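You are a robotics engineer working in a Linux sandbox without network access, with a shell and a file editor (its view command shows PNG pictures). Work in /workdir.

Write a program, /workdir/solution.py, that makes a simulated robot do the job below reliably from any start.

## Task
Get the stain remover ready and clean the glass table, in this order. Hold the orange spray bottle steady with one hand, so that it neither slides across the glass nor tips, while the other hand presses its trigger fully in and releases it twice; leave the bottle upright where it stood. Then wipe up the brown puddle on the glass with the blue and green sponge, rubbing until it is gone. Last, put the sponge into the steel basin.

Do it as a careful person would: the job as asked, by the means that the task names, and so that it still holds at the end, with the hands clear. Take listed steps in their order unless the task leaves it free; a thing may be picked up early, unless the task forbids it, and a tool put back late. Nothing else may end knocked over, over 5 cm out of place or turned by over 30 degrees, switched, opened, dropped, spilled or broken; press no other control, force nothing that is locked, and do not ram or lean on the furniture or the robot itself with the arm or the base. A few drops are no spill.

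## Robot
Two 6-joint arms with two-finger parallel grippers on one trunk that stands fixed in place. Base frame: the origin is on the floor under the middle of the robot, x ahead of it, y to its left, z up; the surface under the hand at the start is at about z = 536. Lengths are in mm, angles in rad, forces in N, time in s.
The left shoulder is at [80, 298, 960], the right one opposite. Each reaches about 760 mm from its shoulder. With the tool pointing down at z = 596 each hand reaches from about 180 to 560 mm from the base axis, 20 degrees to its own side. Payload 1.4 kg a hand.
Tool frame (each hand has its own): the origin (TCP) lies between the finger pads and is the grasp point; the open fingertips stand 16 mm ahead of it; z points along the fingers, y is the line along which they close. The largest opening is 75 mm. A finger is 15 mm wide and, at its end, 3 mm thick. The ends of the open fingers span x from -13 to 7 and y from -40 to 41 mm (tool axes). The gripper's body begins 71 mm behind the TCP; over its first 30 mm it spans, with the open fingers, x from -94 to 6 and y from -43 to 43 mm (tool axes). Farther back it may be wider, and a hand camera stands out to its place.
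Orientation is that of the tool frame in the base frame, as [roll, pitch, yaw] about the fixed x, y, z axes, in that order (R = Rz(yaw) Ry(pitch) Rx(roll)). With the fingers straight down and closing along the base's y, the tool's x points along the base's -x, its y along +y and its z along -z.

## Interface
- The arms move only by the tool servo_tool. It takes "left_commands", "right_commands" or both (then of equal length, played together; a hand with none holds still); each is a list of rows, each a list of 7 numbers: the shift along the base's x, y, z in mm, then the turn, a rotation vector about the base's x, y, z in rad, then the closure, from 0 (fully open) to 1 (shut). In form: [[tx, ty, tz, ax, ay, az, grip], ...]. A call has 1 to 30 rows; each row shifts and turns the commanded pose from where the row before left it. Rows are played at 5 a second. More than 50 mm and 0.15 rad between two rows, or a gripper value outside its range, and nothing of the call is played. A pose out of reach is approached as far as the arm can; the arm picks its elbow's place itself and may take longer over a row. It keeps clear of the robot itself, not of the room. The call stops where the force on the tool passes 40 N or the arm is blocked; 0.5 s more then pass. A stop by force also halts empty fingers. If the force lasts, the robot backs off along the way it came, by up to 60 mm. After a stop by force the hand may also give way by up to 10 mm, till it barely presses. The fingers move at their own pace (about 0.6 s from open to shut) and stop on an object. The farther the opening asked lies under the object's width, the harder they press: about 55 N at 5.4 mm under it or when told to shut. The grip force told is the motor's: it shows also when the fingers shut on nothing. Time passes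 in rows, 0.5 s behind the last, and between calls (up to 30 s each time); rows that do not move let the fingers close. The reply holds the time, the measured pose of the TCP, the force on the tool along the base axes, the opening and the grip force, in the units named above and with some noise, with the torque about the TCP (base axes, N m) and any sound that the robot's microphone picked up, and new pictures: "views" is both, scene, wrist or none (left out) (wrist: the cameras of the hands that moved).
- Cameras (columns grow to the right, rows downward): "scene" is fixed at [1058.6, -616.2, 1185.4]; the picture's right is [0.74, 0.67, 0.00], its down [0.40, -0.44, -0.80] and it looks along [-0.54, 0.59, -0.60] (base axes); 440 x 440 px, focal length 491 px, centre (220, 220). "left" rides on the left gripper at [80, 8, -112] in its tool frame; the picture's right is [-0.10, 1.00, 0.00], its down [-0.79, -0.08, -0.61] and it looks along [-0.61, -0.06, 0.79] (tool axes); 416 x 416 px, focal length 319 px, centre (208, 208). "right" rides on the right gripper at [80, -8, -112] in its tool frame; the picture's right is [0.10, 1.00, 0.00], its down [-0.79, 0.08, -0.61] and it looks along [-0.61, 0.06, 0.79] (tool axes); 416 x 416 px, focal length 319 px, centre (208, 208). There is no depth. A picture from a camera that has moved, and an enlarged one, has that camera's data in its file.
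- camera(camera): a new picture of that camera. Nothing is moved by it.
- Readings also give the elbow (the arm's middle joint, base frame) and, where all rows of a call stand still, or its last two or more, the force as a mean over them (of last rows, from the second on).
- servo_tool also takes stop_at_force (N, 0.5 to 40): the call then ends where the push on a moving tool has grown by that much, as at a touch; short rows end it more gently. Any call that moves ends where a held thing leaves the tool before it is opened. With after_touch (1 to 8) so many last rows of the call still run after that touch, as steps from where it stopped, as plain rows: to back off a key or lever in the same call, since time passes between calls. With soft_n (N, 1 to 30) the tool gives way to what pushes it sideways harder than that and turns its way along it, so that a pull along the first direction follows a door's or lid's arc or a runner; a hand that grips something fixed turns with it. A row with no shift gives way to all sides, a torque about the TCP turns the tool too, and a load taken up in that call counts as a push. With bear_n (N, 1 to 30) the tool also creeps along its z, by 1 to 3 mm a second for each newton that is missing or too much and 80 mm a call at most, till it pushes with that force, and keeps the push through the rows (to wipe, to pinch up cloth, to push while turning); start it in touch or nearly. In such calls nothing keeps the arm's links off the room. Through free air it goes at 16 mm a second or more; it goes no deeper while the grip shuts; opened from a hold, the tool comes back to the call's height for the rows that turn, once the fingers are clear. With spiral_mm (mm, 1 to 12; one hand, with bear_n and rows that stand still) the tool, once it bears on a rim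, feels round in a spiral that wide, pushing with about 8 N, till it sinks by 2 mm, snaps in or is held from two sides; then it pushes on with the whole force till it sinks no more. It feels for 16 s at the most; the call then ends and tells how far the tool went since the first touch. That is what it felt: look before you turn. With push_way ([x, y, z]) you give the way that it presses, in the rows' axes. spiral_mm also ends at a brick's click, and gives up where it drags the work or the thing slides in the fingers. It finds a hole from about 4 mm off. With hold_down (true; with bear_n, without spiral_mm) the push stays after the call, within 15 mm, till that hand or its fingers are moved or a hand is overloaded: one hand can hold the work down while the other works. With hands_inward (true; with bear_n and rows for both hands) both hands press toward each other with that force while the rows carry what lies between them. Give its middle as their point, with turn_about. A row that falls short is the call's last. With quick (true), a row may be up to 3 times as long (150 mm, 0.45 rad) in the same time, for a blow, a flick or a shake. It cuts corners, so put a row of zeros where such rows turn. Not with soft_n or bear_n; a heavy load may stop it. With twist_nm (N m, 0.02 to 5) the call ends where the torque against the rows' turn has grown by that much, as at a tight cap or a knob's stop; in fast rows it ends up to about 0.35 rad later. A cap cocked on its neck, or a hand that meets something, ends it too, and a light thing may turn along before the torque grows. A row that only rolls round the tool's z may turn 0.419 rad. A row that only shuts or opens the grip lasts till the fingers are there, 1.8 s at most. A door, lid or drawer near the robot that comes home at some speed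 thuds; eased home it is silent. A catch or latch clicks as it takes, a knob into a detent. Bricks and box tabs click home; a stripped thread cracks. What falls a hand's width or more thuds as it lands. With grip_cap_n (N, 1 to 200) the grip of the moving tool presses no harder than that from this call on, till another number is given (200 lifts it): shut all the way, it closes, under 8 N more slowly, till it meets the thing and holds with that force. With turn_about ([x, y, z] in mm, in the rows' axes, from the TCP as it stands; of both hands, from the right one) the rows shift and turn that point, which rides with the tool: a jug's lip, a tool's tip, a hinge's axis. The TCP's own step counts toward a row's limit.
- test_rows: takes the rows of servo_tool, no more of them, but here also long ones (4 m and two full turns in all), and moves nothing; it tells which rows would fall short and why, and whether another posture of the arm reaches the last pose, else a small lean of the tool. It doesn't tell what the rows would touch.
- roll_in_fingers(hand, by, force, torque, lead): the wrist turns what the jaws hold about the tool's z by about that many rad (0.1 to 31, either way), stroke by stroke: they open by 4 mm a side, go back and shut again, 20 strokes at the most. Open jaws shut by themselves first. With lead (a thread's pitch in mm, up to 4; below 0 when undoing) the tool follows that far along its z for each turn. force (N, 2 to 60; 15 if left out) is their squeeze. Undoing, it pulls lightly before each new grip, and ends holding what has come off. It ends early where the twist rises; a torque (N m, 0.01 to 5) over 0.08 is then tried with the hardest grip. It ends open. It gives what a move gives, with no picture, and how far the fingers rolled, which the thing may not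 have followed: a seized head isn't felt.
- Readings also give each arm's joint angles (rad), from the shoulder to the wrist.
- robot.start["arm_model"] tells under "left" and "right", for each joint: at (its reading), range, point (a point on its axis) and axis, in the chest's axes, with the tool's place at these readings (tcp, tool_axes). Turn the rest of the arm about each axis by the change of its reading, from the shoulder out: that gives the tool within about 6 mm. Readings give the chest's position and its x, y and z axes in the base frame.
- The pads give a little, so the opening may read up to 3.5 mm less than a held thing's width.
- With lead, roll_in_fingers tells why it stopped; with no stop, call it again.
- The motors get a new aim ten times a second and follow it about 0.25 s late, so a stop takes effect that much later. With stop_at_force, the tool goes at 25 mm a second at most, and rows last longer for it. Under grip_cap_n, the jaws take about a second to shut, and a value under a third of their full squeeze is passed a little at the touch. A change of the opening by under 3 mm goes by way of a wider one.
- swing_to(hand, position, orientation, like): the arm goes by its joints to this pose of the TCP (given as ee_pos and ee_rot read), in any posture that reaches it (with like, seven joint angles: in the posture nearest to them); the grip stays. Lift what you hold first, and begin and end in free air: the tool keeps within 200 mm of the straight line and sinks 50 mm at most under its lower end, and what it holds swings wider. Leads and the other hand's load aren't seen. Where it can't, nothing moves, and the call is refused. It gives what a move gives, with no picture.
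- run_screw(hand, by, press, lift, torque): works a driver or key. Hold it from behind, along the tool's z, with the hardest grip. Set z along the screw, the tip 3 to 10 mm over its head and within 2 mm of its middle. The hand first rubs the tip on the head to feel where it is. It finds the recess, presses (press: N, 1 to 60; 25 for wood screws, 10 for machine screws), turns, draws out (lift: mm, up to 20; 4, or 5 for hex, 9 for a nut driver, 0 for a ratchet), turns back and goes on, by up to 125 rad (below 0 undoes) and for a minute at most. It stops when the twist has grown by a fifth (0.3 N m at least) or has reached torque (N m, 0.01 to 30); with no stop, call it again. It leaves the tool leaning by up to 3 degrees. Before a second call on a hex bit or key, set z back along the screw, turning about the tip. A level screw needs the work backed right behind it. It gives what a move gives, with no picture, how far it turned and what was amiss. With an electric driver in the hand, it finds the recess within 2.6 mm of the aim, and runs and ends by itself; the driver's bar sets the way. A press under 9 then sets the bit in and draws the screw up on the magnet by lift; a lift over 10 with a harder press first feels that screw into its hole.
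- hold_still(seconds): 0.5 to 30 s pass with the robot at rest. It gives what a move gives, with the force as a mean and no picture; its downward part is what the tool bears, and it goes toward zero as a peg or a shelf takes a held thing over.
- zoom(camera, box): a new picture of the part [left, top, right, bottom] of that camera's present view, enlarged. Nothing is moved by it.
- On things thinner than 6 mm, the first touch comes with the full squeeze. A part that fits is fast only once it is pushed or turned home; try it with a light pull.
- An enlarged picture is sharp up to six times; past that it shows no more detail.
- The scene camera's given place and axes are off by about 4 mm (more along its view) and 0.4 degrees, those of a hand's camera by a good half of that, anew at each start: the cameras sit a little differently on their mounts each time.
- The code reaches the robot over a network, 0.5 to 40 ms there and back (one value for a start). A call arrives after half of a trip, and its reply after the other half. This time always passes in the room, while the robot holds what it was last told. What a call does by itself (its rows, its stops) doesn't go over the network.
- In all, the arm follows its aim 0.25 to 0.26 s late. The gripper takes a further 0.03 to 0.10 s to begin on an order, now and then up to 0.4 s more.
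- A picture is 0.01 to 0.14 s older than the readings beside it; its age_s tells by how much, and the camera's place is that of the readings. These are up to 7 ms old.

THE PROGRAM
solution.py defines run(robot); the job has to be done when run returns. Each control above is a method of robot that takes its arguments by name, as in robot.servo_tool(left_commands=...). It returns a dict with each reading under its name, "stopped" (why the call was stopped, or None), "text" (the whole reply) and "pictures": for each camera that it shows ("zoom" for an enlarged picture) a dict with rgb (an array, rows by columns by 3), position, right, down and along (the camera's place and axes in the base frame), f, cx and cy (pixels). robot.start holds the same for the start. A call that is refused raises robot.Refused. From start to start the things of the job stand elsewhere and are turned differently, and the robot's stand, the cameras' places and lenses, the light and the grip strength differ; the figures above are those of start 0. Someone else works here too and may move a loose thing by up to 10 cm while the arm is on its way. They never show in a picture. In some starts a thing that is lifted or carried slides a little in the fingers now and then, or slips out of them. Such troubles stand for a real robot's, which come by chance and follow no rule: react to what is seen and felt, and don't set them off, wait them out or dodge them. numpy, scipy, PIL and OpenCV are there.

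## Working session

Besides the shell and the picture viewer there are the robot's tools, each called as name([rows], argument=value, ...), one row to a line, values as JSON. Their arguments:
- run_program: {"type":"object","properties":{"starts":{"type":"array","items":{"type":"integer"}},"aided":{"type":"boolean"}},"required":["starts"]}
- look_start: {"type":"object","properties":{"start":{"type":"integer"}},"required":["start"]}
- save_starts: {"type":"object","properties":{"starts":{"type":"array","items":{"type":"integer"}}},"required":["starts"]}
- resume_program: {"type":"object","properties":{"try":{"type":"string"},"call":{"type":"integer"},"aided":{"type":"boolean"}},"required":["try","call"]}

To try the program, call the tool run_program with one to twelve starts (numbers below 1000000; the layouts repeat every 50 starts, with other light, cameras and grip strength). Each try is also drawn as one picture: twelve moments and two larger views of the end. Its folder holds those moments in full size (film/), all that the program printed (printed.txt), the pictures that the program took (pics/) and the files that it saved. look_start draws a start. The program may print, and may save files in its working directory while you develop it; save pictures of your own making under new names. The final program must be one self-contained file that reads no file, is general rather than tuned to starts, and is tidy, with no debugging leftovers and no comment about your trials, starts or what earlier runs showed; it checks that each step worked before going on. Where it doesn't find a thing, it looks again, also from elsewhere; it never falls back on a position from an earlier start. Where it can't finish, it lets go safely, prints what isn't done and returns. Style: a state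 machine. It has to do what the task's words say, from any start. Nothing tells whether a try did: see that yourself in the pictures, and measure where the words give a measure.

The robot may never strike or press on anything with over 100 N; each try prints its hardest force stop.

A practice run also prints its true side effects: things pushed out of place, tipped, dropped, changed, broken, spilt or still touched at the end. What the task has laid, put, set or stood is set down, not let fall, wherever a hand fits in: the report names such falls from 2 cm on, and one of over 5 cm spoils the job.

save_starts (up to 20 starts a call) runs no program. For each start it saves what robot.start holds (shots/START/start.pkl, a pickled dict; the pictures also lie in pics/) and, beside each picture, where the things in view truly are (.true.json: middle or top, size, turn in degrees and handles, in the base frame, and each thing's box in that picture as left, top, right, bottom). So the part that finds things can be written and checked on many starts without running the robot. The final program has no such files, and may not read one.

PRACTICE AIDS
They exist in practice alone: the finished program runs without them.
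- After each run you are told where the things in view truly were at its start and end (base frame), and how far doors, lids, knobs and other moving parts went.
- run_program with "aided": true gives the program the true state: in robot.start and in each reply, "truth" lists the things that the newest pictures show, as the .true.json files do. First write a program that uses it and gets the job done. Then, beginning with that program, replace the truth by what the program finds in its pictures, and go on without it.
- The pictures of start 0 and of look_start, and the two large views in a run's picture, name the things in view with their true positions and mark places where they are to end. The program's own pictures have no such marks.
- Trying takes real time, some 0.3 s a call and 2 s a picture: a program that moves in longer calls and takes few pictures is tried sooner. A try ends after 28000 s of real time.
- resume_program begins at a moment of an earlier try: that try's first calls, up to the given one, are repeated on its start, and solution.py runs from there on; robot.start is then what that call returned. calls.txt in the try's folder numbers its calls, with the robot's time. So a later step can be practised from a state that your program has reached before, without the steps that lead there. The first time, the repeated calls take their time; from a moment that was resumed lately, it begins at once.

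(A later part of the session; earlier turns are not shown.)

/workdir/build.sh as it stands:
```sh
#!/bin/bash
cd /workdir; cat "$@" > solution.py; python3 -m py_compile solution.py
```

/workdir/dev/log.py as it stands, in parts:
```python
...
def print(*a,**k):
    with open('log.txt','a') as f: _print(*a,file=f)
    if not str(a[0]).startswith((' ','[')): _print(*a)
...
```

```bash
cd /workdir; cat src/00_head.py src/10_geometry.py src/40_finding.py
```

```text
"""Prime a spray bottle with two hands, wipe up a puddle with a sponge and put the sponge into a basin.

The scene camera finds the things. Each hand then homes in with its own camera by fitting the thing's outline,
which also tells how far the soft arm lies from where it reads. The job itself is the state machine `Job`.
Lengths are in mm, angles in rad and forces in N, in the robot's base frame unless told otherwise.
"""

import collections
import contextlib
import enum
import functools
import itertools
import operator
import re
from dataclasses import dataclass, replace

import cv2
import numpy as np
from scipy.optimize import least_squares
from scipy.spatial import ConvexHull
from scipy.spatial.distance import cdist
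from scipy.spatial.transform import Rotation

TABLE_Z = 536.0
X, Y, UP = np.eye(3)
last = operator.itemgetter(-1)


# --------------------------------------------------------------------------- geometry

def pose(rotation=None, position=(0, 0, 0)):
    """A 4 x 4 rigid transform."""
    result = np.eye(4)
    if rotation is not None:
        result[:3, :3] = rotation
    result[:3, 3] = position
    return result


def turn(vector):
    return Rotation.from_rotvec(np.asarray(vector, float)).as_matrix()


def turn_between(first, second):
    """The rotation vector that takes the first pose's axes to the second's."""
    return Rotation.from_matrix(second[:3, :3] @ first[:3, :3].T).as_rotvec()


def tool_axes(z, x):
    return np.column_stack([x, np.cross(z, x), z])


def apply(transform, points):
    return np.asarray(points, float) @ transform[:3, :3].T + transform[:3, 3]


def swung(transform, pivot, first, second, share=1.0):
    """The pose turned about the pivot by this share of the turn that takes the first direction to the second."""
    axis = np.cross(first, second)
    size = np.linalg.norm(axis) + 1e-12
    rotation = turn(share * np.arctan2(size, np.dot(first, second)) * axis / size)
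    return pose(rotation, pivot - rotation @ pivot) @ transform


def shifted(transform, offset):
    return pose(transform[:3, :3], transform[:3, 3] + offset)


def backed(tool, distance):
    """The tool pose drawn back along its fingers."""
    return shifted(tool, -distance * tool[:3, 2])


def raised(transform, height):
    return shifted(transform, height * UP)


def standing(x, y, yaw):
    return pose(turn(yaw * UP), (x, y, TABLE_Z))


def pointing_down(position, yaw=0.0):
    return pose(turn(yaw * UP) @ tool_axes(-UP, -X), position)


def levelled(place, pivot):
    """Where a thing stands on the table, if it shows at this place to a camera that leans about the pivot."""
    upright = swung(place, pivot, place[:3, 2], UP)
    return standing(*upright[:2, 3], heading(upright))


def heading(transform):
    return np.arctan2(transform[1, 0], transform[0, 0])


def between(first, second, share):
    return pose(turn(share * turn_between(first, second)) @ first[:3, :3],
                first[:3, 3] + share * (second[:3, 3] - first[:3, 3]))


def distance(first, second):
    return float(np.linalg.norm(first[:3, 3] - second[:3, 3]))


def angle(first, second):
    return float(np.linalg.norm(turn_between(first, second)))


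# --------------------------------------------------------------------------- finding things

ARM_LENGTH = 750.0
AREA = np.array([[150.0, -560.0], [900.0, 600.0]])
WORK_AREA = np.array([(x, y, TABLE_Z + 20) for x in range(310, 800, 40) for y in range(-440, 441, 40)
                      if np.hypot(x, y) < 780])


def level_grid(height, step):
    """Points over the whole area, as rows along y and columns along x."""
    xs, ys = np.meshgrid(*(np.arange(low, high, step) for low, high in AREA.T))
    return np.dstack([xs, ys, np.full(xs.shape, height)])


def peaks(scores, points, count, apart):
    """The best points that lie at least so far apart, with their scores."""
    scores, points = scores.ravel().copy(), points.reshape(-1, 3)
    for _ in range(count):
        best = scores.argmax()
        yield points[best], float(scores[best])
        scores[np.linalg.norm(points - points[best], axis=1) < apart] = -np.inf


def likely_spots(shape, view, shoulders):
    """Places on the table, within an arm's length, where a patch of the shape's tint and size stands out."""
    grid = level_grid(TABLE_Z, 8.0)
    sideways = np.cross(grid - view.origin, UP)
    sideways /= np.linalg.norm(sideways, axis=2, keepdims=True) + 1e-9

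    def tint(marks):
        points = np.stack([grid + side * sideways + height * UP for side, height in marks])
        return view.sample(view.tints[shape.tint] * view.seen, view.project(points)).mean(0)

    inside = [(side * near, height) for near, _, height in shape.girths for side in (-1, 0, 1)]
    outside = [(side * far, height) for _, far, height in shape.girths for side in (-1, 1)]
    near = np.any([np.linalg.norm((grid - shoulder)[..., :2], axis=2) < ARM_LENGTH for shoulder in shoulders], 0)
    return [spot for spot, score in peaks(near * (tint(inside) - tint(outside)), grid, 4, 70) if score > 0.25]


def is_plain(shape, view, place):
    """Whether the shape shows its mark at this place, and enough of its top to tell how it is turned."""
    top = silhouette(view, place, shape.parts[shape.lower:], 200)
    shown = silhouette(view, place, shape.parts) * view.seen
    return ((top * np.pad(view.seen, 200)).sum() > 0.5 * top.sum() and
            (shown * view.tints[shape.mark or shape.tint]).sum() > 0.04 * shown.sum())


def fit_on_table(shape, view, spot):
    """The shape as it best stands near the spot, and how well it fits there."""
    def stood(place, yaw):
        return standing(*view.on_level(apply(place, shape.middle), TABLE_Z + shape.middle[2])[:2], yaw)

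    def rank(place, score):
        return score + 0.05 * parts_found(shape, view, place)

    reach = 35 * view.focal / view.depth(spot)
    guesses = [stood(slide_onto(shape, view, standing(*spot[:2], yaw), reach), yaw)
               for yaw in np.arange(0, shape.period, np.pi / 8)]
    guesses.sort(key=lambda guess: -rank(guess, cover(shape, view, guess)))
    spread = np.array([12, 12, 4, 0.005, 0.005, 0.3] if view.fixed else [12, 12, 11, 0.07, 0.07, 0.3])
    fits = [fit_shape(shape, view, guess, spread, (14, 10, 7, 5, 4, 3)) for guess in guesses[:len(guesses) // 3 + 1]]
    place, score = max(fits, key=lambda fit: rank(*fit))
    score *= is_plain(shape, view, place)
    return Thing(shape, stood(place, heading(place)) if view.fixed else levelled(place, view.origin)), score


def find_rim(view):
    """The basin, and how well its rim shows. Edges that also run outside the rim count less: they are straight."""
    step = 2.0
    grid = level_grid(TABLE_Z + BASIN_HEIGHT, step)
    image = np.log(view.sample(view.colour.mean(2), view.project(grid)) + 12)
    seen = cv2.erode(view.shows(grid).astype(np.float32), disc(2))
    slope = (cv2.Sobel(image, cv2.CV_32F, 1, 0) + 1j * cv2.Sobel(image, cv2.CV_32F, 0, 1)) / 8
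    edges = seen * slope ** 2 / (np.abs(slope) ** 2 + 0.02 ** 2)
    span = np.arange(-156, 157, step)
    offsets = span[None, :] + 1j * span[:, None]

    def band(radius, width):
        weights = np.exp(-0.5 * ((np.abs(offsets) - radius) / width) ** 2)
        return weights / weights.sum()

    def summed(values, weights):
        return cv2.filter2D(values.astype(np.float32), -1, weights.astype(np.float32), borderType=cv2.BORDER_CONSTANT)

    rim = band(BASIN_RADIUS, 1.5)
    radial = (rim - 0.5 * band(BASIN_RADIUS + 17, 6)) * np.exp(2j * np.angle(offsets))
    scores = (summed(edges.real, radial.real) + summed(edges.imag, radial.imag)) / np.maximum(summed(seen, rim), 0.65)
    middle, score = next(peaks(scores, grid, 1, 0))
    return Thing(BASIN, standing(*middle[:2], 0)), score


def shows_sponge_in(basin, view):
    """Whether a good part of the sponge shows within the basin's rim."""
    inside = np.zeros(view.seen.shape, np.uint8)
    view.paint(inside, apply(basin.place, ring(BASIN_HEIGHT, BASIN_RADIUS - 12, BASIN_RADIUS - 12)), 1)
    pixel = view.depth(basin.place[:3, 3]) / view.focal
    return ((view.tints["blue-green"] > 0.8) * view.seen * inside).sum() * pixel ** 2 > 1200


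class Stains:
    """A map of the table's level, put together from several views: what has been seen, and how brown it is."""

    CELL, FAINT, STRONG = 2.0, 0.2, 0.36
    GRID = level_grid(TABLE_Z, CELL)

    def __init__(self):
        self.seen = np.zeros(self.GRID.shape[:2], bool)
        self.tone = np.zeros(self.seen.shape)

    def add(self, view):
        rays = self.GRID - view.origin
        seen = self.widened(view.shows(self.GRID) & (-rays[..., 2] > 0.4 * np.linalg.norm(rays, axis=2)), -2)
        red, _, blue = cv2.split(view.sample(view.colour, view.project(self.GRID)))
        tone = cv2.GaussianBlur(np.log((red + 8) / (blue + 8)), (0, 0), 0.7)
        glass = seen & (np.abs(tone) < 0.25)
        if glass.any():
            fresh = seen & ~self.widened(self.seen, -6)
            self.tone[fresh] = np.maximum(self.tone, tone - np.median(tone[glass]))[fresh]
            self.seen |= seen

    def widened(self, cells, by):
        change = cv2.dilate if by > 0 else cv2.erode
        return change(cells.astype(np.uint8), disc(abs(by) / self.CELL), borderValue=0) > 0

    def patches(self, cells, least_area):
        count, labels, stats, _ = cv2.connectedComponentsWithStats(cells.astype(np.uint8))
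        return [labels == k for k in range(1, count) if stats[k, cv2.CC_STAT_AREA] * self.CELL ** 2 >= least_area]

    def puddle(self):
        """The compact brown patch amid clean glass that is most like a puddle (or None), and whether it is whole."""
        def stands_alone(patch):
            points, around = self.GRID[patch], self.tone[self.widened(patch, 24) & ~self.widened(patch, 8) & self.seen]
            return (np.ptp(points, axis=0).max() < 180 and cdist([points.mean(0)], WORK_AREA).min() < 90 and
                    (around > 0.15).sum() < 0.15 * around.size)

        def likeness(patch):
            thickness = cv2.distanceTransform(patch.astype(np.uint8), cv2.DIST_L2, 3).max() * self.CELL
            edge_seen = self.seen[self.widened(patch, 4) & ~patch].mean()
            return thickness > 25 and edge_seen > 0.85, thickness * edge_seen

        filled = self.widened(self.widened(self.tone > self.STRONG, 4), -4)
        patch = max(filter(stands_alone, self.patches(filled, 1500)), key=likeness, default=None)
        return patch, patch is not None and likeness(patch)[0]

    def remains(self, region):
        """The points of the clearly brown patches that lie mostly in the region."""
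        patches = [patch for patch in self.patches((self.tone > self.FAINT) & self.widened(region, 70), 8)
                   if region[patch].mean() > 0.6 and self.tone[patch].max() > self.STRONG]
        return self.GRID[np.any([np.zeros_like(region), *patches], axis=0)]
```

```bash
cd /workdir; cat src/30_vision.py
```

```text
# --------------------------------------------------------------------------- pictures

class Camera:
    """A pinhole camera; its place has the picture's right, its down and the line of sight as axes."""

    def __init__(self, picture):
        axes = np.array([picture["right"], picture["down"], picture["along"]], float).T
        self.place = pose(axes, picture["position"])
        self.focal = picture["f"]
        self.centre = np.array([picture["cx"], picture["cy"]], float)
        self.size = np.array(np.shape(picture["rgb"])[1::-1])

    @property
    def origin(self):
        return self.place[:3, 3]

    @property
    def axes(self):
        return self.place[:3, :3].T

    def depth(self, points):
        return (np.asarray(points, float) - self.origin) @ self.axes[2]

    def project(self, points):
        local = (np.asarray(points, float) - self.origin) @ self.axes.T
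        return self.centre + self.focal * local[..., :2] / np.maximum(local[..., 2:], 1.0)

    def ray(self, pixel):
        return np.append((pixel - self.centre) / self.focal, 1.0) @ self.axes

    def on_level(self, point, height):
        """Where the line of sight through this point meets the height."""
        ray = point - self.origin
        return self.origin + ray * (height - self.origin[2]) / ray[2]

    def would_show(self, points, balls):
        pixels = self.project(points)
        return ((pixels > 12) & (pixels < self.size - 12)).all(1) & unblocked(self.origin, points, balls)


class View(Camera):
    """One picture, less its colour cast, with its camera; `seen` is zero where something known hides the room."""

    def __init__(self, picture, cast=1.0, fixed=False):
        super().__init__(picture)
        self.fixed = fixed
        raw = cv2.GaussianBlur(np.asarray(picture["rgb"], np.float32), (0, 0), 0.8)
        overexposed = ramp(raw.max(2, keepdims=True), 190, 245)
        self.colour = raw / np.float32(cast) ** (1 - overexposed)
        self.seen = np.ones(self.colour.shape[:2], np.float32)
        red, green, blue = cv2.split(self.colour)
        self.tints = {
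            "orange": ramp(excess(red, green), 0.10, 0.22),
            "blue-green": ramp(excess(np.maximum(green, blue), red), 0.09, 0.20),
            "green": ramp(excess(green, np.maximum(red, blue)), 0.04, 0.10),
            "dark": 4 * ramp(-np.log(red + green + blue + 30), -7.0, -3.4),
        }

    def shows(self, points):
        return (self.sample(self.seen, self.project(points)) > 0.99) & (self.depth(points) > 20)

    def sample(self, image, pixels):
        """The image at these pixels (any array of pairs); zero outside it."""
        flat = (np.asarray(pixels).reshape(-1, 2) - 0.5).astype(np.float32)
        count, width = len(flat), 1024
        grid = np.resize(flat, (count // width + 1, width, 2))
        values = cv2.remap(image, grid, None, cv2.INTER_LINEAR).reshape(-1, *image.shape[2:])
        return values[:count].reshape(np.shape(pixels)[:-1] + image.shape[2:])

    def hull(self, points):
        pixels = self.project(points)
        index = cv2.convexHull(pixels.astype(np.float32), returnPoints=False)[:, 0]
        return index, pixels[index]

    def paint(self, canvas, points, value):
        """Fills the points' hull on a canvas of the picture's size, or one with an even border round that."""
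        border = (len(canvas) - len(self.seen)) / 2
        corners = np.clip(self.hull(points)[1] + border - 0.5, -20000, 20000)
        cv2.fillConvexPoly(canvas, np.round(corners * 16).astype(np.int32), value, cv2.LINE_8, 4)

    def hide(self, place, solids, margin):
        """Marks what these convex solids cover, and a margin (rad) around it, as not seen."""
        hidden = np.zeros(self.seen.shape, np.uint8)
        for corners in solids:
            if self.depth(apply(place, corners)).min() > 5:
                self.paint(hidden, apply(place, corners), 1)
        self.seen[grown(hidden, margin * self.focal) > 0] = 0

    def hide_balls(self, balls):
        for *centre, radius in balls:
            depth = self.depth(centre)
            if depth > radius + 5:
                pixel = np.round(self.project(centre)).astype(int)
                cv2.circle(self.seen, tuple(map(int, pixel)), int(self.focal * (radius + 4) / depth), 0, -1)


def grown(mask, radius):
    return cv2.dilate(mask, disc(radius))


def disc(radius):
    return cv2.getStructuringElement(cv2.MORPH_ELLIPSE, (2 * int(radius) + 1,) * 2)


def colour_cast(greys):
    """The camera's cast, from its colours of something that is mostly grey."""
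    greys = np.reshape(greys, (-1, 3)) + 1.0
    return np.median(greys / greys.mean(1, keepdims=True), 0)


def excess(first, second):
    return (first - second) / (first + second + 12)


def ramp(values, low, high):
    return np.clip((values - low) / (high - low), 0, 1).astype(np.float32)


def hand_solids(opening):
    """Convex pieces of the fingers and the palm, in the tool frame."""
    levels = [(16, -5, 0, 3), (-20, -35, 2, 8), (-40, -55, 3, 17), (-58, -94, 4, 27), (-72, -94, 4, 27)]
    solids = [np.array([(x, s * (opening / 2 + y), z) for z, far, inner, outer in pair
                        for x in (far, 7) for y in (inner, outer)], float)
              for pair in itertools.pairwise(levels) for s in (-1, 1)]
    return solids + [np.array(list(itertools.product((-94, 7), (-66, 66), (-64, -92))), float)]


# --------------------------------------------------------------------------- shapes and their fit

REACHES = (20, 14, 10, 7, 5, 4, 3, 3)


def ring(z, a, b, power=2.0, count=32):
    steps = np.linspace(0, 2 * np.pi, count, endpoint=False)
    cos, sin = np.cos(steps), np.sin(steps)
    return np.column_stack([a * np.sign(cos) * np.abs(cos) ** (2 / power),
                            b * np.sign(sin) * np.abs(sin) ** (2 / power), np.full(count, float(z))])


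def tube(radius, low, high):
    return np.vstack([ring(low, radius, radius, count=24), ring(high, radius, radius, count=24)])


def slab(profile, half_width):
    return np.array([(x, y, z) for x, z in profile for y in (-half_width, half_width)], float)


def rounded_slab(profile, half_width, radius):
    profile = np.array(profile, float)
    edges = np.roll(profile, -1, 0) - profile
    after = np.column_stack([-edges[:, 1], edges[:, 0]]) / np.linalg.norm(edges, axis=1)[:, None]
    after *= np.sign((profile.mean(0) - profile[0]) @ after[0])
    before = np.roll(after, 1, 0)
    inward = (after + before) / (1 + (after * before).sum(1))[:, None]
    return np.vstack([slab(profile + a * radius * inward, half_width - b * radius)
                      for a, b in ((0, 1), (0.3, 0.3), (1, 0))])


@dataclass
class Shape:
    """A thing as convex parts (tinted or not, corners), standing on its origin.

    `girths` are (half width surely inside, half width surely outside, height) and `period` is the turn after
    which it looks the same. The first `lower` parts lie behind the untinted ones when it is seen from above.
    The `mark` is a tint that shows on some of it and tells it from other things.
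    """

    parts: list
    tint: str
    middle: tuple
    balls: np.ndarray = None
    girths: tuple = ()
    period: float = 2 * np.pi
    lower: int = 0
    mark: str = None

    @property
    def solids(self):
        return [corners for _, corners in self.parts]

    @property
    def size(self):
        return np.ptp(np.vstack(self.solids), axis=0)


def bottle_shape():
    """The spray bottle, with its nozzle toward +x."""
    body = np.vstack([ring(0, 39, 24.4, 2.6), ring(3.5, 40.8, 25.9, 2.6), ring(74, 40.8, 25.9, 2.6),
                      ring(83.5, 39.5, 23, 2.7), ring(126.5, 17.5, 16.6, 2.3), ring(136.3, 13.5, 13.5)])
    orange = [body, tube(13.5, 135, 163), tube(16.4, 161.7, 179.5), tube(11.2, 179, 195),
              slab([(44, 206), (57.5, 206), (57.5, 220.6), (44, 220.6)], 7.4),
              slab([(30, 202), (39.4, 202), (46.6, 174.5), (39.7, 174.5)], 6.1),
              slab([(38.5, 155), (43.6, 155), (46.6, 174.5), (39.7, 174.5)], 6.1)]
    crown = [(-19.7, 188.7), (-32, 213.1), (-23.7, 220.1)]
    head = [rounded_slab(crown + [(43.5, 223.7), (43.5, 202.4), (14.2, 192.8)], 12, 2.6),
            rounded_slab([(-19.7, 188.7), (-33.8, 178.4), (-40.1, 183.6)] + crown[1:], 12, 2.6)]
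    balls = [(x, 0, z, 29) for x in (-15, 15) for z in (18, 45, 72)]
    balls += [(0, 0, 102, 29), (0, 0, 135, 17), (0, 0, 168, 18), (42, 0, 165, 11), (38, 0, 190, 12),
              (-30, 0, 192, 16), (-18, 0, 208, 18), (5, 0, 208, 19), (28, 0, 211, 18), (48, 0, 213, 13)]
    return Shape([(True, part) for part in orange] + [(False, part) for part in head],
                 "orange", (0, 0, 150), np.array(balls, float),
                 girths=((18, 55, 10), (18, 55, 50), (16, 52, 80), (12, 45, 100), (8, 36, 120), (6, 30, 145)), lower=3)


def block(length, width, height):
    """The sponge, lying on a face of this length and width."""
    corner = np.linspace(0, np.pi / 2, 5)
    solid = np.array([(a * (length / 2 - 7 + radius * np.cos(t)), b * (width / 2 - 7 + radius * np.sin(t)), z)
                      for z, radius in ((0, 6), (2, 7), (height - 2, 7), (height, 6))
                      for a in (-1, 1) for b in (-1, 1) for t in corner])
    balls = list(itertools.product(*(np.linspace(15 - size / 2, size / 2 - 15, round(size / 30)) + shift
                                     for size, shift in ((length, 0), (width, 0), (height, height / 2))), [19]))
    return Shape([(True, solid)], "blue-green", (0, 0, height / 2), np.array(balls, float),
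                 girths=tuple((width / 3, 66, z) for z in (0, height / 2, height)), period=np.pi, mark="green")


def fingers_shape(opening):
    """The ends of both fingers, in the tool frame."""
    levels = [(14.9, -3.1, 6, 0, 2.1), (13, -6.9, 7, 0, 2.3), (-8, -25.1, 7, 0.6, 5.8), (-28, -42, 7, 2, 12.1)]
    return Shape([(True, np.array([(x, s * (opening / 2 + y), z) for z, far, near, inner, outer in pair
                                   for x in (far, near) for y in (inner, outer)], float))
                  for pair in itertools.pairwise(levels) for s in (-1, 1)], "dark", (0, 0, 0))


BOTTLE = bottle_shape()
SPONGES = [block(94, 63.5, 32), block(94, 34, 62)]
BASIN_RADIUS, BASIN_HEIGHT, BASIN_FLOOR = 123.0, 77.0, 3.0
BASIN = Shape([(False, np.vstack([ring(0, 88, 88), ring(BASIN_HEIGHT, 125, 125)]))], "dark", (0, 0, BASIN_HEIGHT),
              np.array([(*point, 9) for z, radius in ((BASIN_HEIGHT - 6, 116), (48, 106), (22, 94))
                        for point in ring(z, radius, radius, count=36)]))


@dataclass
class Thing:
    shape: Shape
    place: np.ndarray

    @property
    def middle(self):
        return apply(self.place, self.shape.middle)

    @property
    def balls(self):
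        return placed(self.place, self.shape.balls)

    def offset(self, place):
        """How far the thing would stand out from where it is, if it stood at this place."""
        return cdist(apply(place, self.shape.balls[:, :3]), self.balls[:, :3]).min(1).max()


def silhouette(view, place, parts, border=0):
    mask = np.zeros(np.add(view.seen.shape, 2 * border), np.uint8)
    for _, corners in parts:
        view.paint(mask, apply(place, corners), 1)
    return mask.astype(np.float32)


def tinted_parts(shape, view, place, border=0):
    """The number of the tinted part that shows at each pixel, or zero; nearer parts are painted over farther ones."""
    numbers = np.zeros(np.add(view.seen.shape, 2 * border), np.uint8)
    parts = [(apply(place, corners), number * tint) for number, (tint, corners) in enumerate(shape.parts, 1)]
    for corners, number in sorted(parts, key=lambda part: -view.depth(part[0].mean(0))):
        view.paint(numbers, corners, number)
    return numbers


def tinted_area(shape, view, place, border=0):
    return (tinted_parts(shape, view, place, border) > 0).astype(np.float32)


def parts_found(shape, view, place):
    """How many of the tinted parts show their tint, less those that show none. Small ones tell front from back."""
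    numbers = tinted_parts(shape, view, place).ravel()
    signs = ((2 * view.tints[shape.tint] - 1) * view.seen).ravel()
    return (np.bincount(numbers, signs) / (np.bincount(numbers) + 20))[1:].sum()


def cover(shape, view, place):
    """How well the tinted parts and the tint close to them cover each other, from 0 to 1."""
    mask = tinted_area(shape, view, place)
    grow = 2 * int(15 * view.focal / max(view.depth(place[:3, 3]), 50)) + 1
    near = cv2.dilate(mask, np.ones((grow, grow), np.uint8)) * view.seen
    tint = view.tints[shape.tint]
    whole = np.maximum(tint, mask) * near + 0.3 * mask * (1 - view.seen)
    return float((tint * mask * near).sum() / whole.sum().clip(1))


def outline(shape, view, place, spacing=4.0):
    """Points of the shape (own frame) on its visible outline, their normals in the picture, and their kind.

    The kind is 1 where the tint lies inside, -1 where it lies outside and 0 for an edge without it.
    """
    points, normals, tinted = [], [], []
    for tint, corners in shape.parts:
        index, pixels = view.hull(apply(place, corners))
        edges = np.roll(pixels, -1, 0) - pixels
        lengths = np.linalg.norm(edges, axis=1) + 1e-9
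        marks = np.concatenate([[0], np.cumsum(lengths)])
        along = np.arange(spacing / 2, marks[-1], max(spacing, marks[-1] / 400))
        k = np.searchsorted(marks, along, "right") - 1
        share = ((along - marks[k]) / lengths[k])[:, None]
        points.append(corners[index[k]] * (1 - share) + corners[np.roll(index, -1)[k]] * share)
        normals.append(np.column_stack([edges[k, 1], -edges[k, 0]]) / lengths[k, None])
        tinted.append(np.full(len(k), tint))
    points, normals, tinted = np.vstack(points), np.vstack(normals), np.concatenate(tinted)
    probes = view.project(apply(place, points))[:, None] + np.array([-4, 2.5, 5])[:, None] * normals[:, None]

    def beside(parts):
        return view.sample(silhouette(view, place, parts), probes[:, 1:])

    keep, kinds = beside(shape.parts).max(1) < 0.3, tinted.astype(int)
    lower, upper = shape.parts[:shape.lower], shape.parts[shape.lower:]
    if lower and apply(np.linalg.inv(place), view.origin)[2] > points[:, 2].max():
        over = ~tinted & (beside(lower).min(1) > 0.7) & (beside(upper).max(1) < 0.3)
        keep, kinds[over] = keep | over, -1
    keep &= view.sample(view.seen, probes).min(1) > 0.99
    return points[keep], normals[keep], kinds[keep]


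def find_edges(view, tint, pixels, normals, kinds, reach):
    """How far along each normal the picture's edge lies, and how sure that is."""
    steps = np.arange(-reach - 2, reach + 2.1, 0.5)
    line = pixels[:, None] + steps[None, :, None] * normals[:, None]
    tone, colour = view.sample(view.tints[tint], line), view.sample(view.colour, line)
    seen = view.sample(view.seen, line) > 0.99
    contrast = np.linalg.norm(colour[:, 2:-6] - colour[:, 6:-2], axis=2) / 60
    drop = np.clip(kinds[:, None] * (tone[:, :-8] - tone[:, 8:]), 0, 1) * np.sqrt(contrast)
    strength = np.where(kinds[:, None] != 0, drop, contrast) * (seen[:, :-8] & seen[:, 8:])
    strength *= np.exp(-0.5 * (steps[4:-4] / reach) ** 2)
    best = strength.max(1)
    return steps[4:-4][strength.argmax(1)], np.clip(2 * best, 0, 1) * (best > 0.08)


def fit_shape(shape, view, guess, spread, reaches=REACHES):
    """Moves the guess till the shape's outline lies on the picture's edges.

    `spread` tells how far the guess may be off: three shifts (mm) and three turns (rad). Round by round, edges
    are sought within the `reaches` (pixels). Gives the place, and a score up to 1 for how well outline and tint
    were found there.
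    """
    pivot = apply(guess, shape.middle)
    state = np.zeros(6)

    def moved(change):
        rotation = turn(change[3:])
        return pose(rotation, pivot + change[:3] - rotation @ pivot) @ guess

    found = 0.0
    for reach in reaches:
        place = moved(state * spread)
        points, normals, kinds = outline(shape, view, place)
        tinted = kinds != 0
        if tinted.sum() < 15:
            return guess, 0.0
        pixels = view.project(apply(place, points))
        offsets, weights = find_edges(view, shape.tint, pixels, normals, kinds, reach)
        found = float(np.mean(((np.abs(offsets) < 2) & (weights > 0))[tinted]))
        weights = weights * np.where(tinted, 1.0, 0.7 * (reach <= 10))
        targets, scale = pixels + offsets[:, None] * normals, max(1.0, reach / 4)

        def misfit(trial):
            error = ((view.project(apply(moved(trial * spread), points)) - targets) * normals).sum(1) / scale
            return np.concatenate([0.5 * weights * error / (1 + error ** 2) ** 0.4, trial])

        state = least_squares(misfit, state, max_nfev=8).x
    place = moved(state * spread)
    return place, (found + cover(shape, view, place)) / 2 if shape.girths else found


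def slide_onto(shape, view, guess, reach):
    """The guess swung about the camera, by up to `reach` pixels, onto the shape's tint."""
    border = 2 * int(reach / 2)
    mask = tinted_area(shape, view, guess, border)
    pattern = mask - 0.6 * cv2.dilate(mask, np.ones((25, 25), np.uint8)) * (1 - mask)
    image = (view.tints[shape.tint] - 0.25) * view.seen
    halved = (cv2.resize(a, None, fx=0.5, fy=0.5, interpolation=cv2.INTER_AREA) for a in (pattern, image))
    offset = border - 2 * np.array(cv2.minMaxLoc(cv2.matchTemplate(*halved, cv2.TM_CCORR))[3])
    pixel = np.clip(view.project(apply(guess, shape.middle)), 0, view.size)
    return swung(guess, view.origin, view.ray(pixel), view.ray(pixel + offset))
```

```bash
cd /workdir; ./build.sh src/[0-9]*; awk 'length>120' solution.py; grep -n "DEV\|open(\|truth" solution.py; python3 -m pyflakes solution.py 2>&1 | head; wc -l solution.py; cp -r src /tmp/src_087
```

```text
python3.13: No module named pyflakes
2091 solution.py
```

run_program(starts=[30,31,32,33,34,35,36,37,38,39])

```text
start 30: the program ran to its end; ended at 221 s after 166 calls; force stops 0; side effects: none; picture: runs/087_start30/film.png
truly, at the start (base frame, mm): small spray bottle middle [615.0, 56.0, 648.0], turned -150.0 degrees; small spray bottle trigger middle [641.0, 71.0, 716.0], turned to -0.0 degrees (shut 0.0, open 20.0); sponge middle [527.0, 252.0, 552.0]; steel basin middle [658.0, -229.0, 575.0], turned 32.0 degrees
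truly, at the end (base frame, mm): small spray bottle middle [615.0, 57.0, 648.0], turned -150.0 degrees; small spray bottle trigger middle [642.0, 72.0, 716.0], turned to -0.0 degrees (shut 0.0, open 20.0); sponge middle [647.0, -221.0, 556.0]; steel basin middle [658.0, -229.0, 575.0], turned 32.0 degrees
truly, parts that move: small spray bottle trigger turns from 0 (shut) to 20 (open) degrees: -0 at the start, -0 to 20 on the way, -0 at the end
The job is done.

start 31: the program ran to its end; ended at 235 s after 173 calls; force stops 0; side effects: none; picture: runs/087_start31/film.png
truly, at the start (base frame, mm): small spray bottle middle [641.0, 109.0, 648.0], turned 115.0 degrees; small spray bottle trigger middle [653.0, 81.0, 716.0], turned to -0.0 degrees (shut 0.0, open 20.0); sponge middle [475.0, 348.0, 552.0]; steel basin middle [574.0, -226.0, 575.0], turned 35.0 degrees
truly, at the end (base frame, mm): small spray bottle middle [639.0, 106.0, 648.0], turned 113.0 degrees; small spray bottle trigger middle [651.0, 78.0, 716.0], turned to -0.0 degrees (shut 0.0, open 20.0); sponge middle [567.0, -218.0, 556.0]; steel basin middle [574.0, -226.0, 575.0], turned 35.0 degrees
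truly, parts that move: small spray bottle trigger turns from 0 (shut) to 20 (open) degrees: -0 at the start, -0 to 20 on the way, -0 at the end
The job is done.

start 32: the program ran to its end; ended at 208 s after 160 calls; force stops 0; side effects: none; picture: runs/087_start32/film.png
truly, at the start (base frame, mm): small spray bottle middle [537.0, -120.0, 648.0], turned 75.0 degrees; small spray bottle trigger middle [528.0, -149.0, 716.0], turned to -0.0 degrees (shut 0.0, open 20.0); sponge middle [484.0, 298.0, 552.0]; steel basin middle [733.0, -281.0, 575.0], turned 115.0 degrees
truly, at the end (base frame, mm): small spray bottle middle [536.0, -119.0, 648.0], turned 74.0 degrees; small spray bottle trigger middle [528.0, -148.0, 716.0], turned to -0.0 degrees (shut 0.0, open 20.0); sponge middle [706.0, -268.0, 557.0]; steel basin middle [733.0, -281.0, 575.0], turned 115.0 degrees
truly, parts that move: small spray bottle trigger turns from 0 (shut) to 20 (open) degrees: -0 at the start, -0 to 20 on the way, -0 at the end
The job is done.

start 33: the program ran to its end; ended at 220 s after 179 calls; force stops 0; side effects: none; picture: runs/087_start33/film.png
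truly, at the start (base frame, mm): small spray bottle middle [536.0, 113.0, 648.0], turned -129.0 degrees; small spray bottle trigger middle [555.0, 136.0, 716.0], turned to -0.0 degrees (shut 0.0, open 20.0); sponge middle [573.0, 241.0, 552.0]; steel basin middle [688.0, -260.0, 575.0], turned -62.0 degrees
truly, at the end (base frame, mm): small spray bottle middle [536.0, 113.0, 648.0], turned -128.0 degrees; small spray bottle trigger middle [554.0, 137.0, 716.0], turned to -0.0 degrees (shut 0.0, open 20.0); sponge middle [681.0, -253.0, 556.0]; steel basin middle [688.0, -260.0, 575.0], turned -62.0 degrees
truly, parts that move: small spray bottle trigger turns from 0 (shut) to 20 (open) degrees: -0 at the start, -0 to 20 on the way, -0 at the end
The job is done.

start 34: the program ran to its end; ended at 229 s after 171 calls; force stops 0; side effects: none; picture: runs/087_start34/film.png
truly, at the start (base frame, mm): small spray bottle middle [551.0, 7.0, 648.0], turned 101.0 degrees; small spray bottle trigger middle [557.0, -24.0, 716.0], turned to -0.0 degrees (shut 0.0, open 20.0); sponge middle [447.0, 246.0, 552.0]; steel basin middle [632.0, -270.0, 575.0], turned 174.0 degrees
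truly, at the end (base frame, mm): small spray bottle middle [550.0, 6.0, 648.0], turned 100.0 degrees; small spray bottle trigger middle [555.0, -24.0, 716.0], turned to -0.0 degrees (shut 0.0, open 20.0); sponge middle [631.0, -277.0, 556.0]; steel basin middle [632.0, -270.0, 575.0], turned 174.0 degrees
truly, parts that move: small spray bottle trigger turns from 0 (shut) to 20 (open) degrees: -0 at the start, -0 to 20 on the way, -0 at the end
The job is done.

start 35: the program ran to its end; ended at 226 s after 163 calls; force stops 0; side effects: none; picture: runs/087_start35/film.png
truly, at the start (base frame, mm): small spray bottle middle [526.0, 82.0, 648.0], turned 46.0 degrees; small spray bottle trigger middle [504.0, 60.0, 716.0], turned to -0.0 degrees (shut 0.0, open 20.0); sponge middle [411.0, 258.0, 552.0]; steel basin middle [619.0, -179.0, 575.0], turned -37.0 degrees
truly, at the end (base frame, mm): small spray bottle middle [528.0, 84.0, 648.0], turned 45.0 degrees; small spray bottle trigger middle [507.0, 62.0, 716.0], turned to -0.0 degrees (shut 0.0, open 20.0); sponge middle [619.0, -173.0, 556.0]; steel basin middle [619.0, -179.0, 575.0], turned -37.0 degrees
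truly, parts that move: small spray bottle trigger turns from 0 (shut) to 20 (open) degrees: -0 at the start, -0 to 20 on the way, -0 at the end
The job is done.

start 36: the program ran to its end; ended at 235 s after 179 calls; force stops 0; side effects: none; picture: runs/087_start36/film.png
truly, at the start (base frame, mm): small spray bottle middle [581.0, -10.0, 648.0], turned -61.0 degrees; small spray bottle trigger middle [567.0, 17.0, 716.0], turned to -0.0 degrees (shut 0.0, open 20.0); sponge middle [597.0, 214.0, 552.0]; steel basin middle [535.0, -238.0, 575.0], turned 140.0 degrees
truly, at the end (base frame, mm): small spray bottle middle [582.0, -12.0, 648.0], turned -61.0 degrees; small spray bottle trigger middle [567.0, 15.0, 716.0], turned to -0.0 degrees (shut 0.0, open 20.0); sponge middle [523.0, -235.0, 556.0]; steel basin middle [535.0, -238.0, 575.0], turned 140.0 degrees
truly, parts that move: small spray bottle trigger turns from 0 (shut) to 20 (open) degrees: -0 at the start, -0 to 20 on the way, -0 at the end
The job is done.

start 37: the program ran to its end; ended at 236 s after 179 calls; force stops 0; side effects: none; picture: runs/087_start37/film.png
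truly, at the start (base frame, mm): small spray bottle middle [564.0, 100.0, 648.0], turned -120.0 degrees; small spray bottle trigger middle [579.0, 127.0, 716.0], turned to -0.0 degrees (shut 0.0, open 20.0); sponge middle [503.0, 197.0, 552.0]; steel basin middle [505.0, -349.0, 575.0], turned 112.0 degrees
truly, at the end (base frame, mm): small spray bottle middle [565.0, 101.0, 648.0], turned -120.0 degrees; small spray bottle trigger middle [580.0, 128.0, 716.0], turned to -0.0 degrees (shut 0.0, open 20.0); sponge middle [507.0, -340.0, 556.0]; steel basin middle [505.0, -349.0, 575.0], turned 112.0 degrees
truly, parts that move: small spray bottle trigger turns from 0 (shut) to 20 (open) degrees: -0 at the start, -0 to 20 on the way, -0 at the end
The job is done.

start 38: the program ran to its end; ended at 332 s after 310 calls; force stops 0; side effects: none; picture: runs/087_start38/film.png
truly, at the start (base frame, mm): small spray bottle middle [335.0, -5.0, 648.0], turned 107.0 degrees; small spray bottle trigger middle [344.0, -35.0, 716.0], turned to -0.0 degrees (shut 0.0, open 20.0); sponge middle [554.0, 111.0, 552.0]; steel basin middle [533.0, -202.0, 575.0], turned 30.0 degrees
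truly, at the end (base frame, mm): small spray bottle middle [335.0, -4.0, 648.0], turned 108.0 degrees; small spray bottle trigger middle [344.0, -33.0, 716.0], turned to -0.0 degrees (shut 0.0, open 20.0); sponge middle [533.0, -193.0, 556.0]; steel basin middle [533.0, -202.0, 575.0], turned 30.0 degrees
truly, parts that move: small spray bottle trigger turns from 0 (shut) to 20 (open) degrees: -0 at the start, -0 to 20 on the way, -0 at the end
Setback while reaching for the trigger: the left hand does not see the orange thing where it was
Setback while reaching for the trigger: the right hand does not see the orange thing where it was
The job is done.

start 39: the program ran to its end; ended at 226 s after 162 calls; force stops 0; side effects: none; picture: runs/087_start39/film.png
truly, at the start (base frame, mm): small spray bottle middle [554.0, 88.0, 648.0], turned -75.0 degrees; small spray bottle trigger middle [546.0, 118.0, 716.0], turned to -0.0 degrees (shut 0.0, open 20.0); sponge middle [608.0, 216.0, 552.0]; steel basin middle [538.0, -264.0, 575.0], turned 58.0 degrees
truly, at the end (base frame, mm): small spray bottle middle [554.0, 88.0, 648.0], turned -75.0 degrees; small spray bottle trigger middle [546.0, 117.0, 716.0], turned to -0.0 degrees (shut 0.0, open 20.0); sponge middle [525.0, -264.0, 556.0]; steel basin middle [538.0, -264.0, 575.0], turned 58.0 degrees
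truly, parts that move: small spray bottle trigger turns from 0 (shut) to 20 (open) degrees: -0 at the start, -0 to 20 on the way, -0 at the end
The job is done.
```

```bash
cd /workdir; ls runs/087_start30 runs/087_start30/film; ls runs/087_start30/pics | grep png | tr '\n' ' '; python3 -c "
from PIL import Image
print(Image.open('runs/087_start30/film.png').size)"
```

```text
runs/087_start30:
calls.txt
film
film.png
pics
printed.txt
solution.py

runs/087_start30/film:
00_0s.png
01_6s.png
02_23s.png
03_47s.png
04_65s.png
05_83s.png
06_96s.png
07_109s.png
08_136s.png
09_167s.png
10_201s.png
11_221s.png
000_left.png 000_right.png 000_scene.png 008_scene.png 009_zoom.png 010_scene.png 011_zoom.png 012_scene.png 013_zoom.png 017_scene.png 018_zoom.png 019_left.png 022_scene.png 023_zoom.png 024_right.png 027_right.png 030_right.png 033_right.png 038_left.png 044_left.png 049_left.png 051_left.png 053_left.png 058_left.png 061_left.png 066_left.png 070_left.png 091_scene.png 092_zoom.png 093_scene.png 096_right.png 104_scene.png 105_zoom.png 106_left.png 109_left.png 112_left.png 115_left.png 120_scene.png 121_zoom.png 122_zoom.png 147_scene.png 148_zoom.png 149_zoom.png 152_right.png 159_scene.png 160_zoom.png 161_right.png 164_right.png 166_right.png 168_right.png 176_scene.png 177_zoom.png 178_zoom.png 188_scene.png 189_zoom.png 190_zoom.png 191_zoom.png (1280, 1000)
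```

View /workdir/runs/087_start38/film.png

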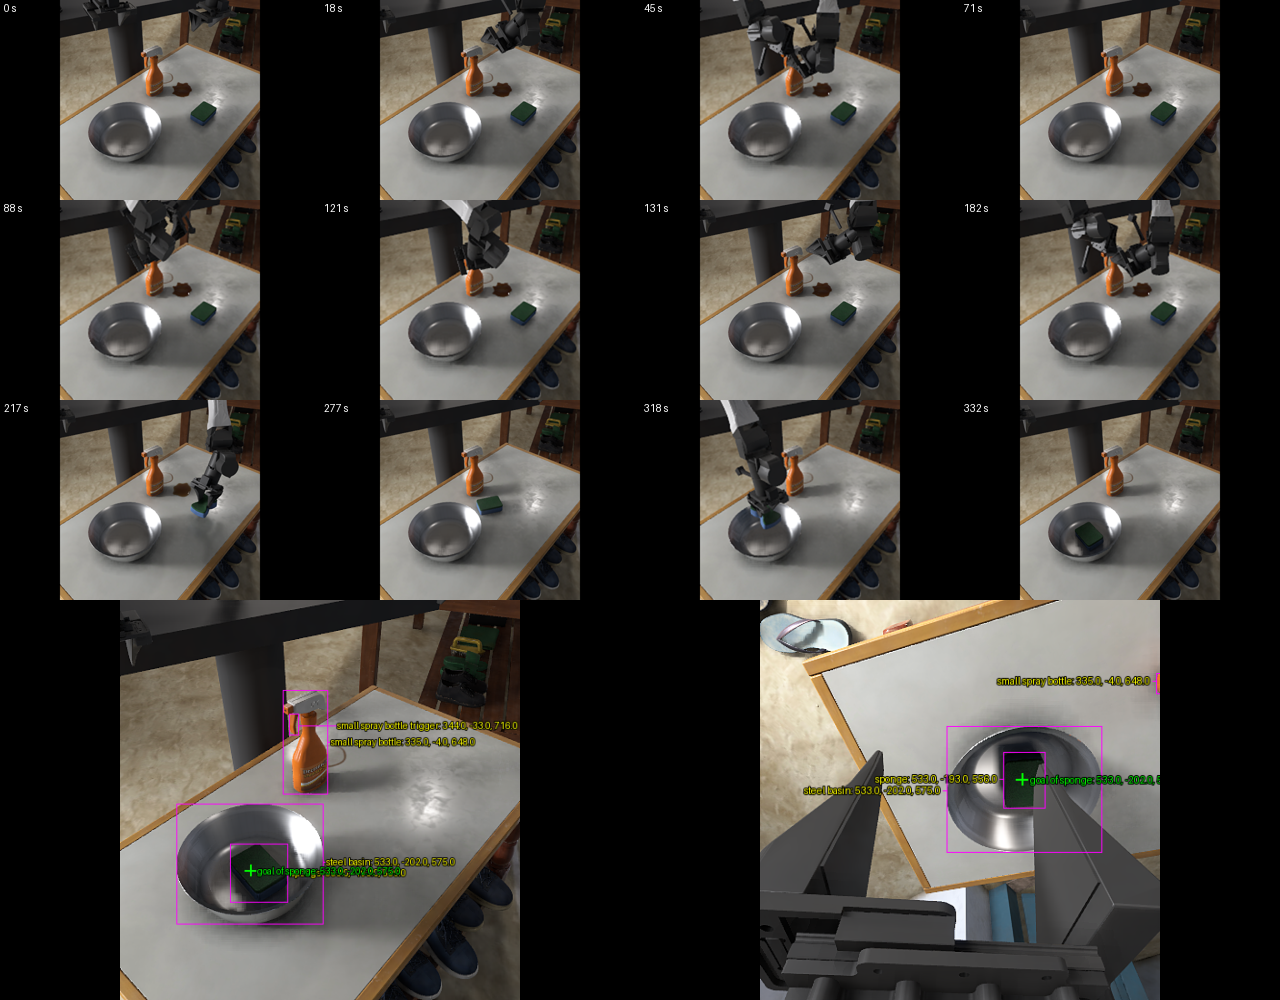

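```bash
cd /workdir; cat > dev/ends.py <<'EOF'
import sys,glob
from PIL import Image,ImageDraw
run=sys.argv[1];starts=sys.argv[3:]
W=440;cols=4;rows=(len(starts)*2+cols-1)//cols
M=Image.new('RGB',(W*cols,W*rows))
for i,s in enumerate(starts):
    f=sorted(glob.glob(f'runs/{run}_start{s}/film/*.png'))
    for j,p in enumerate((f[0],f[-1])):
        im=Image.open(p).convert('RGB').resize((W,W));ImageDraw.Draw(im).text((5,5),f'{s} '+('start','end')[j],fill=(255,255,0))
        k=2*i+j;M.paste(im,(k%cols*W,k//cols*W))
M.save(sys.argv[2])
EOF
python3 dev/ends.py 087 ends_a.png 30 31 32 33 34 35; python3 dev/ends.py 087 ends_b.png 36 37 38 39
```

```text
(no output)
```

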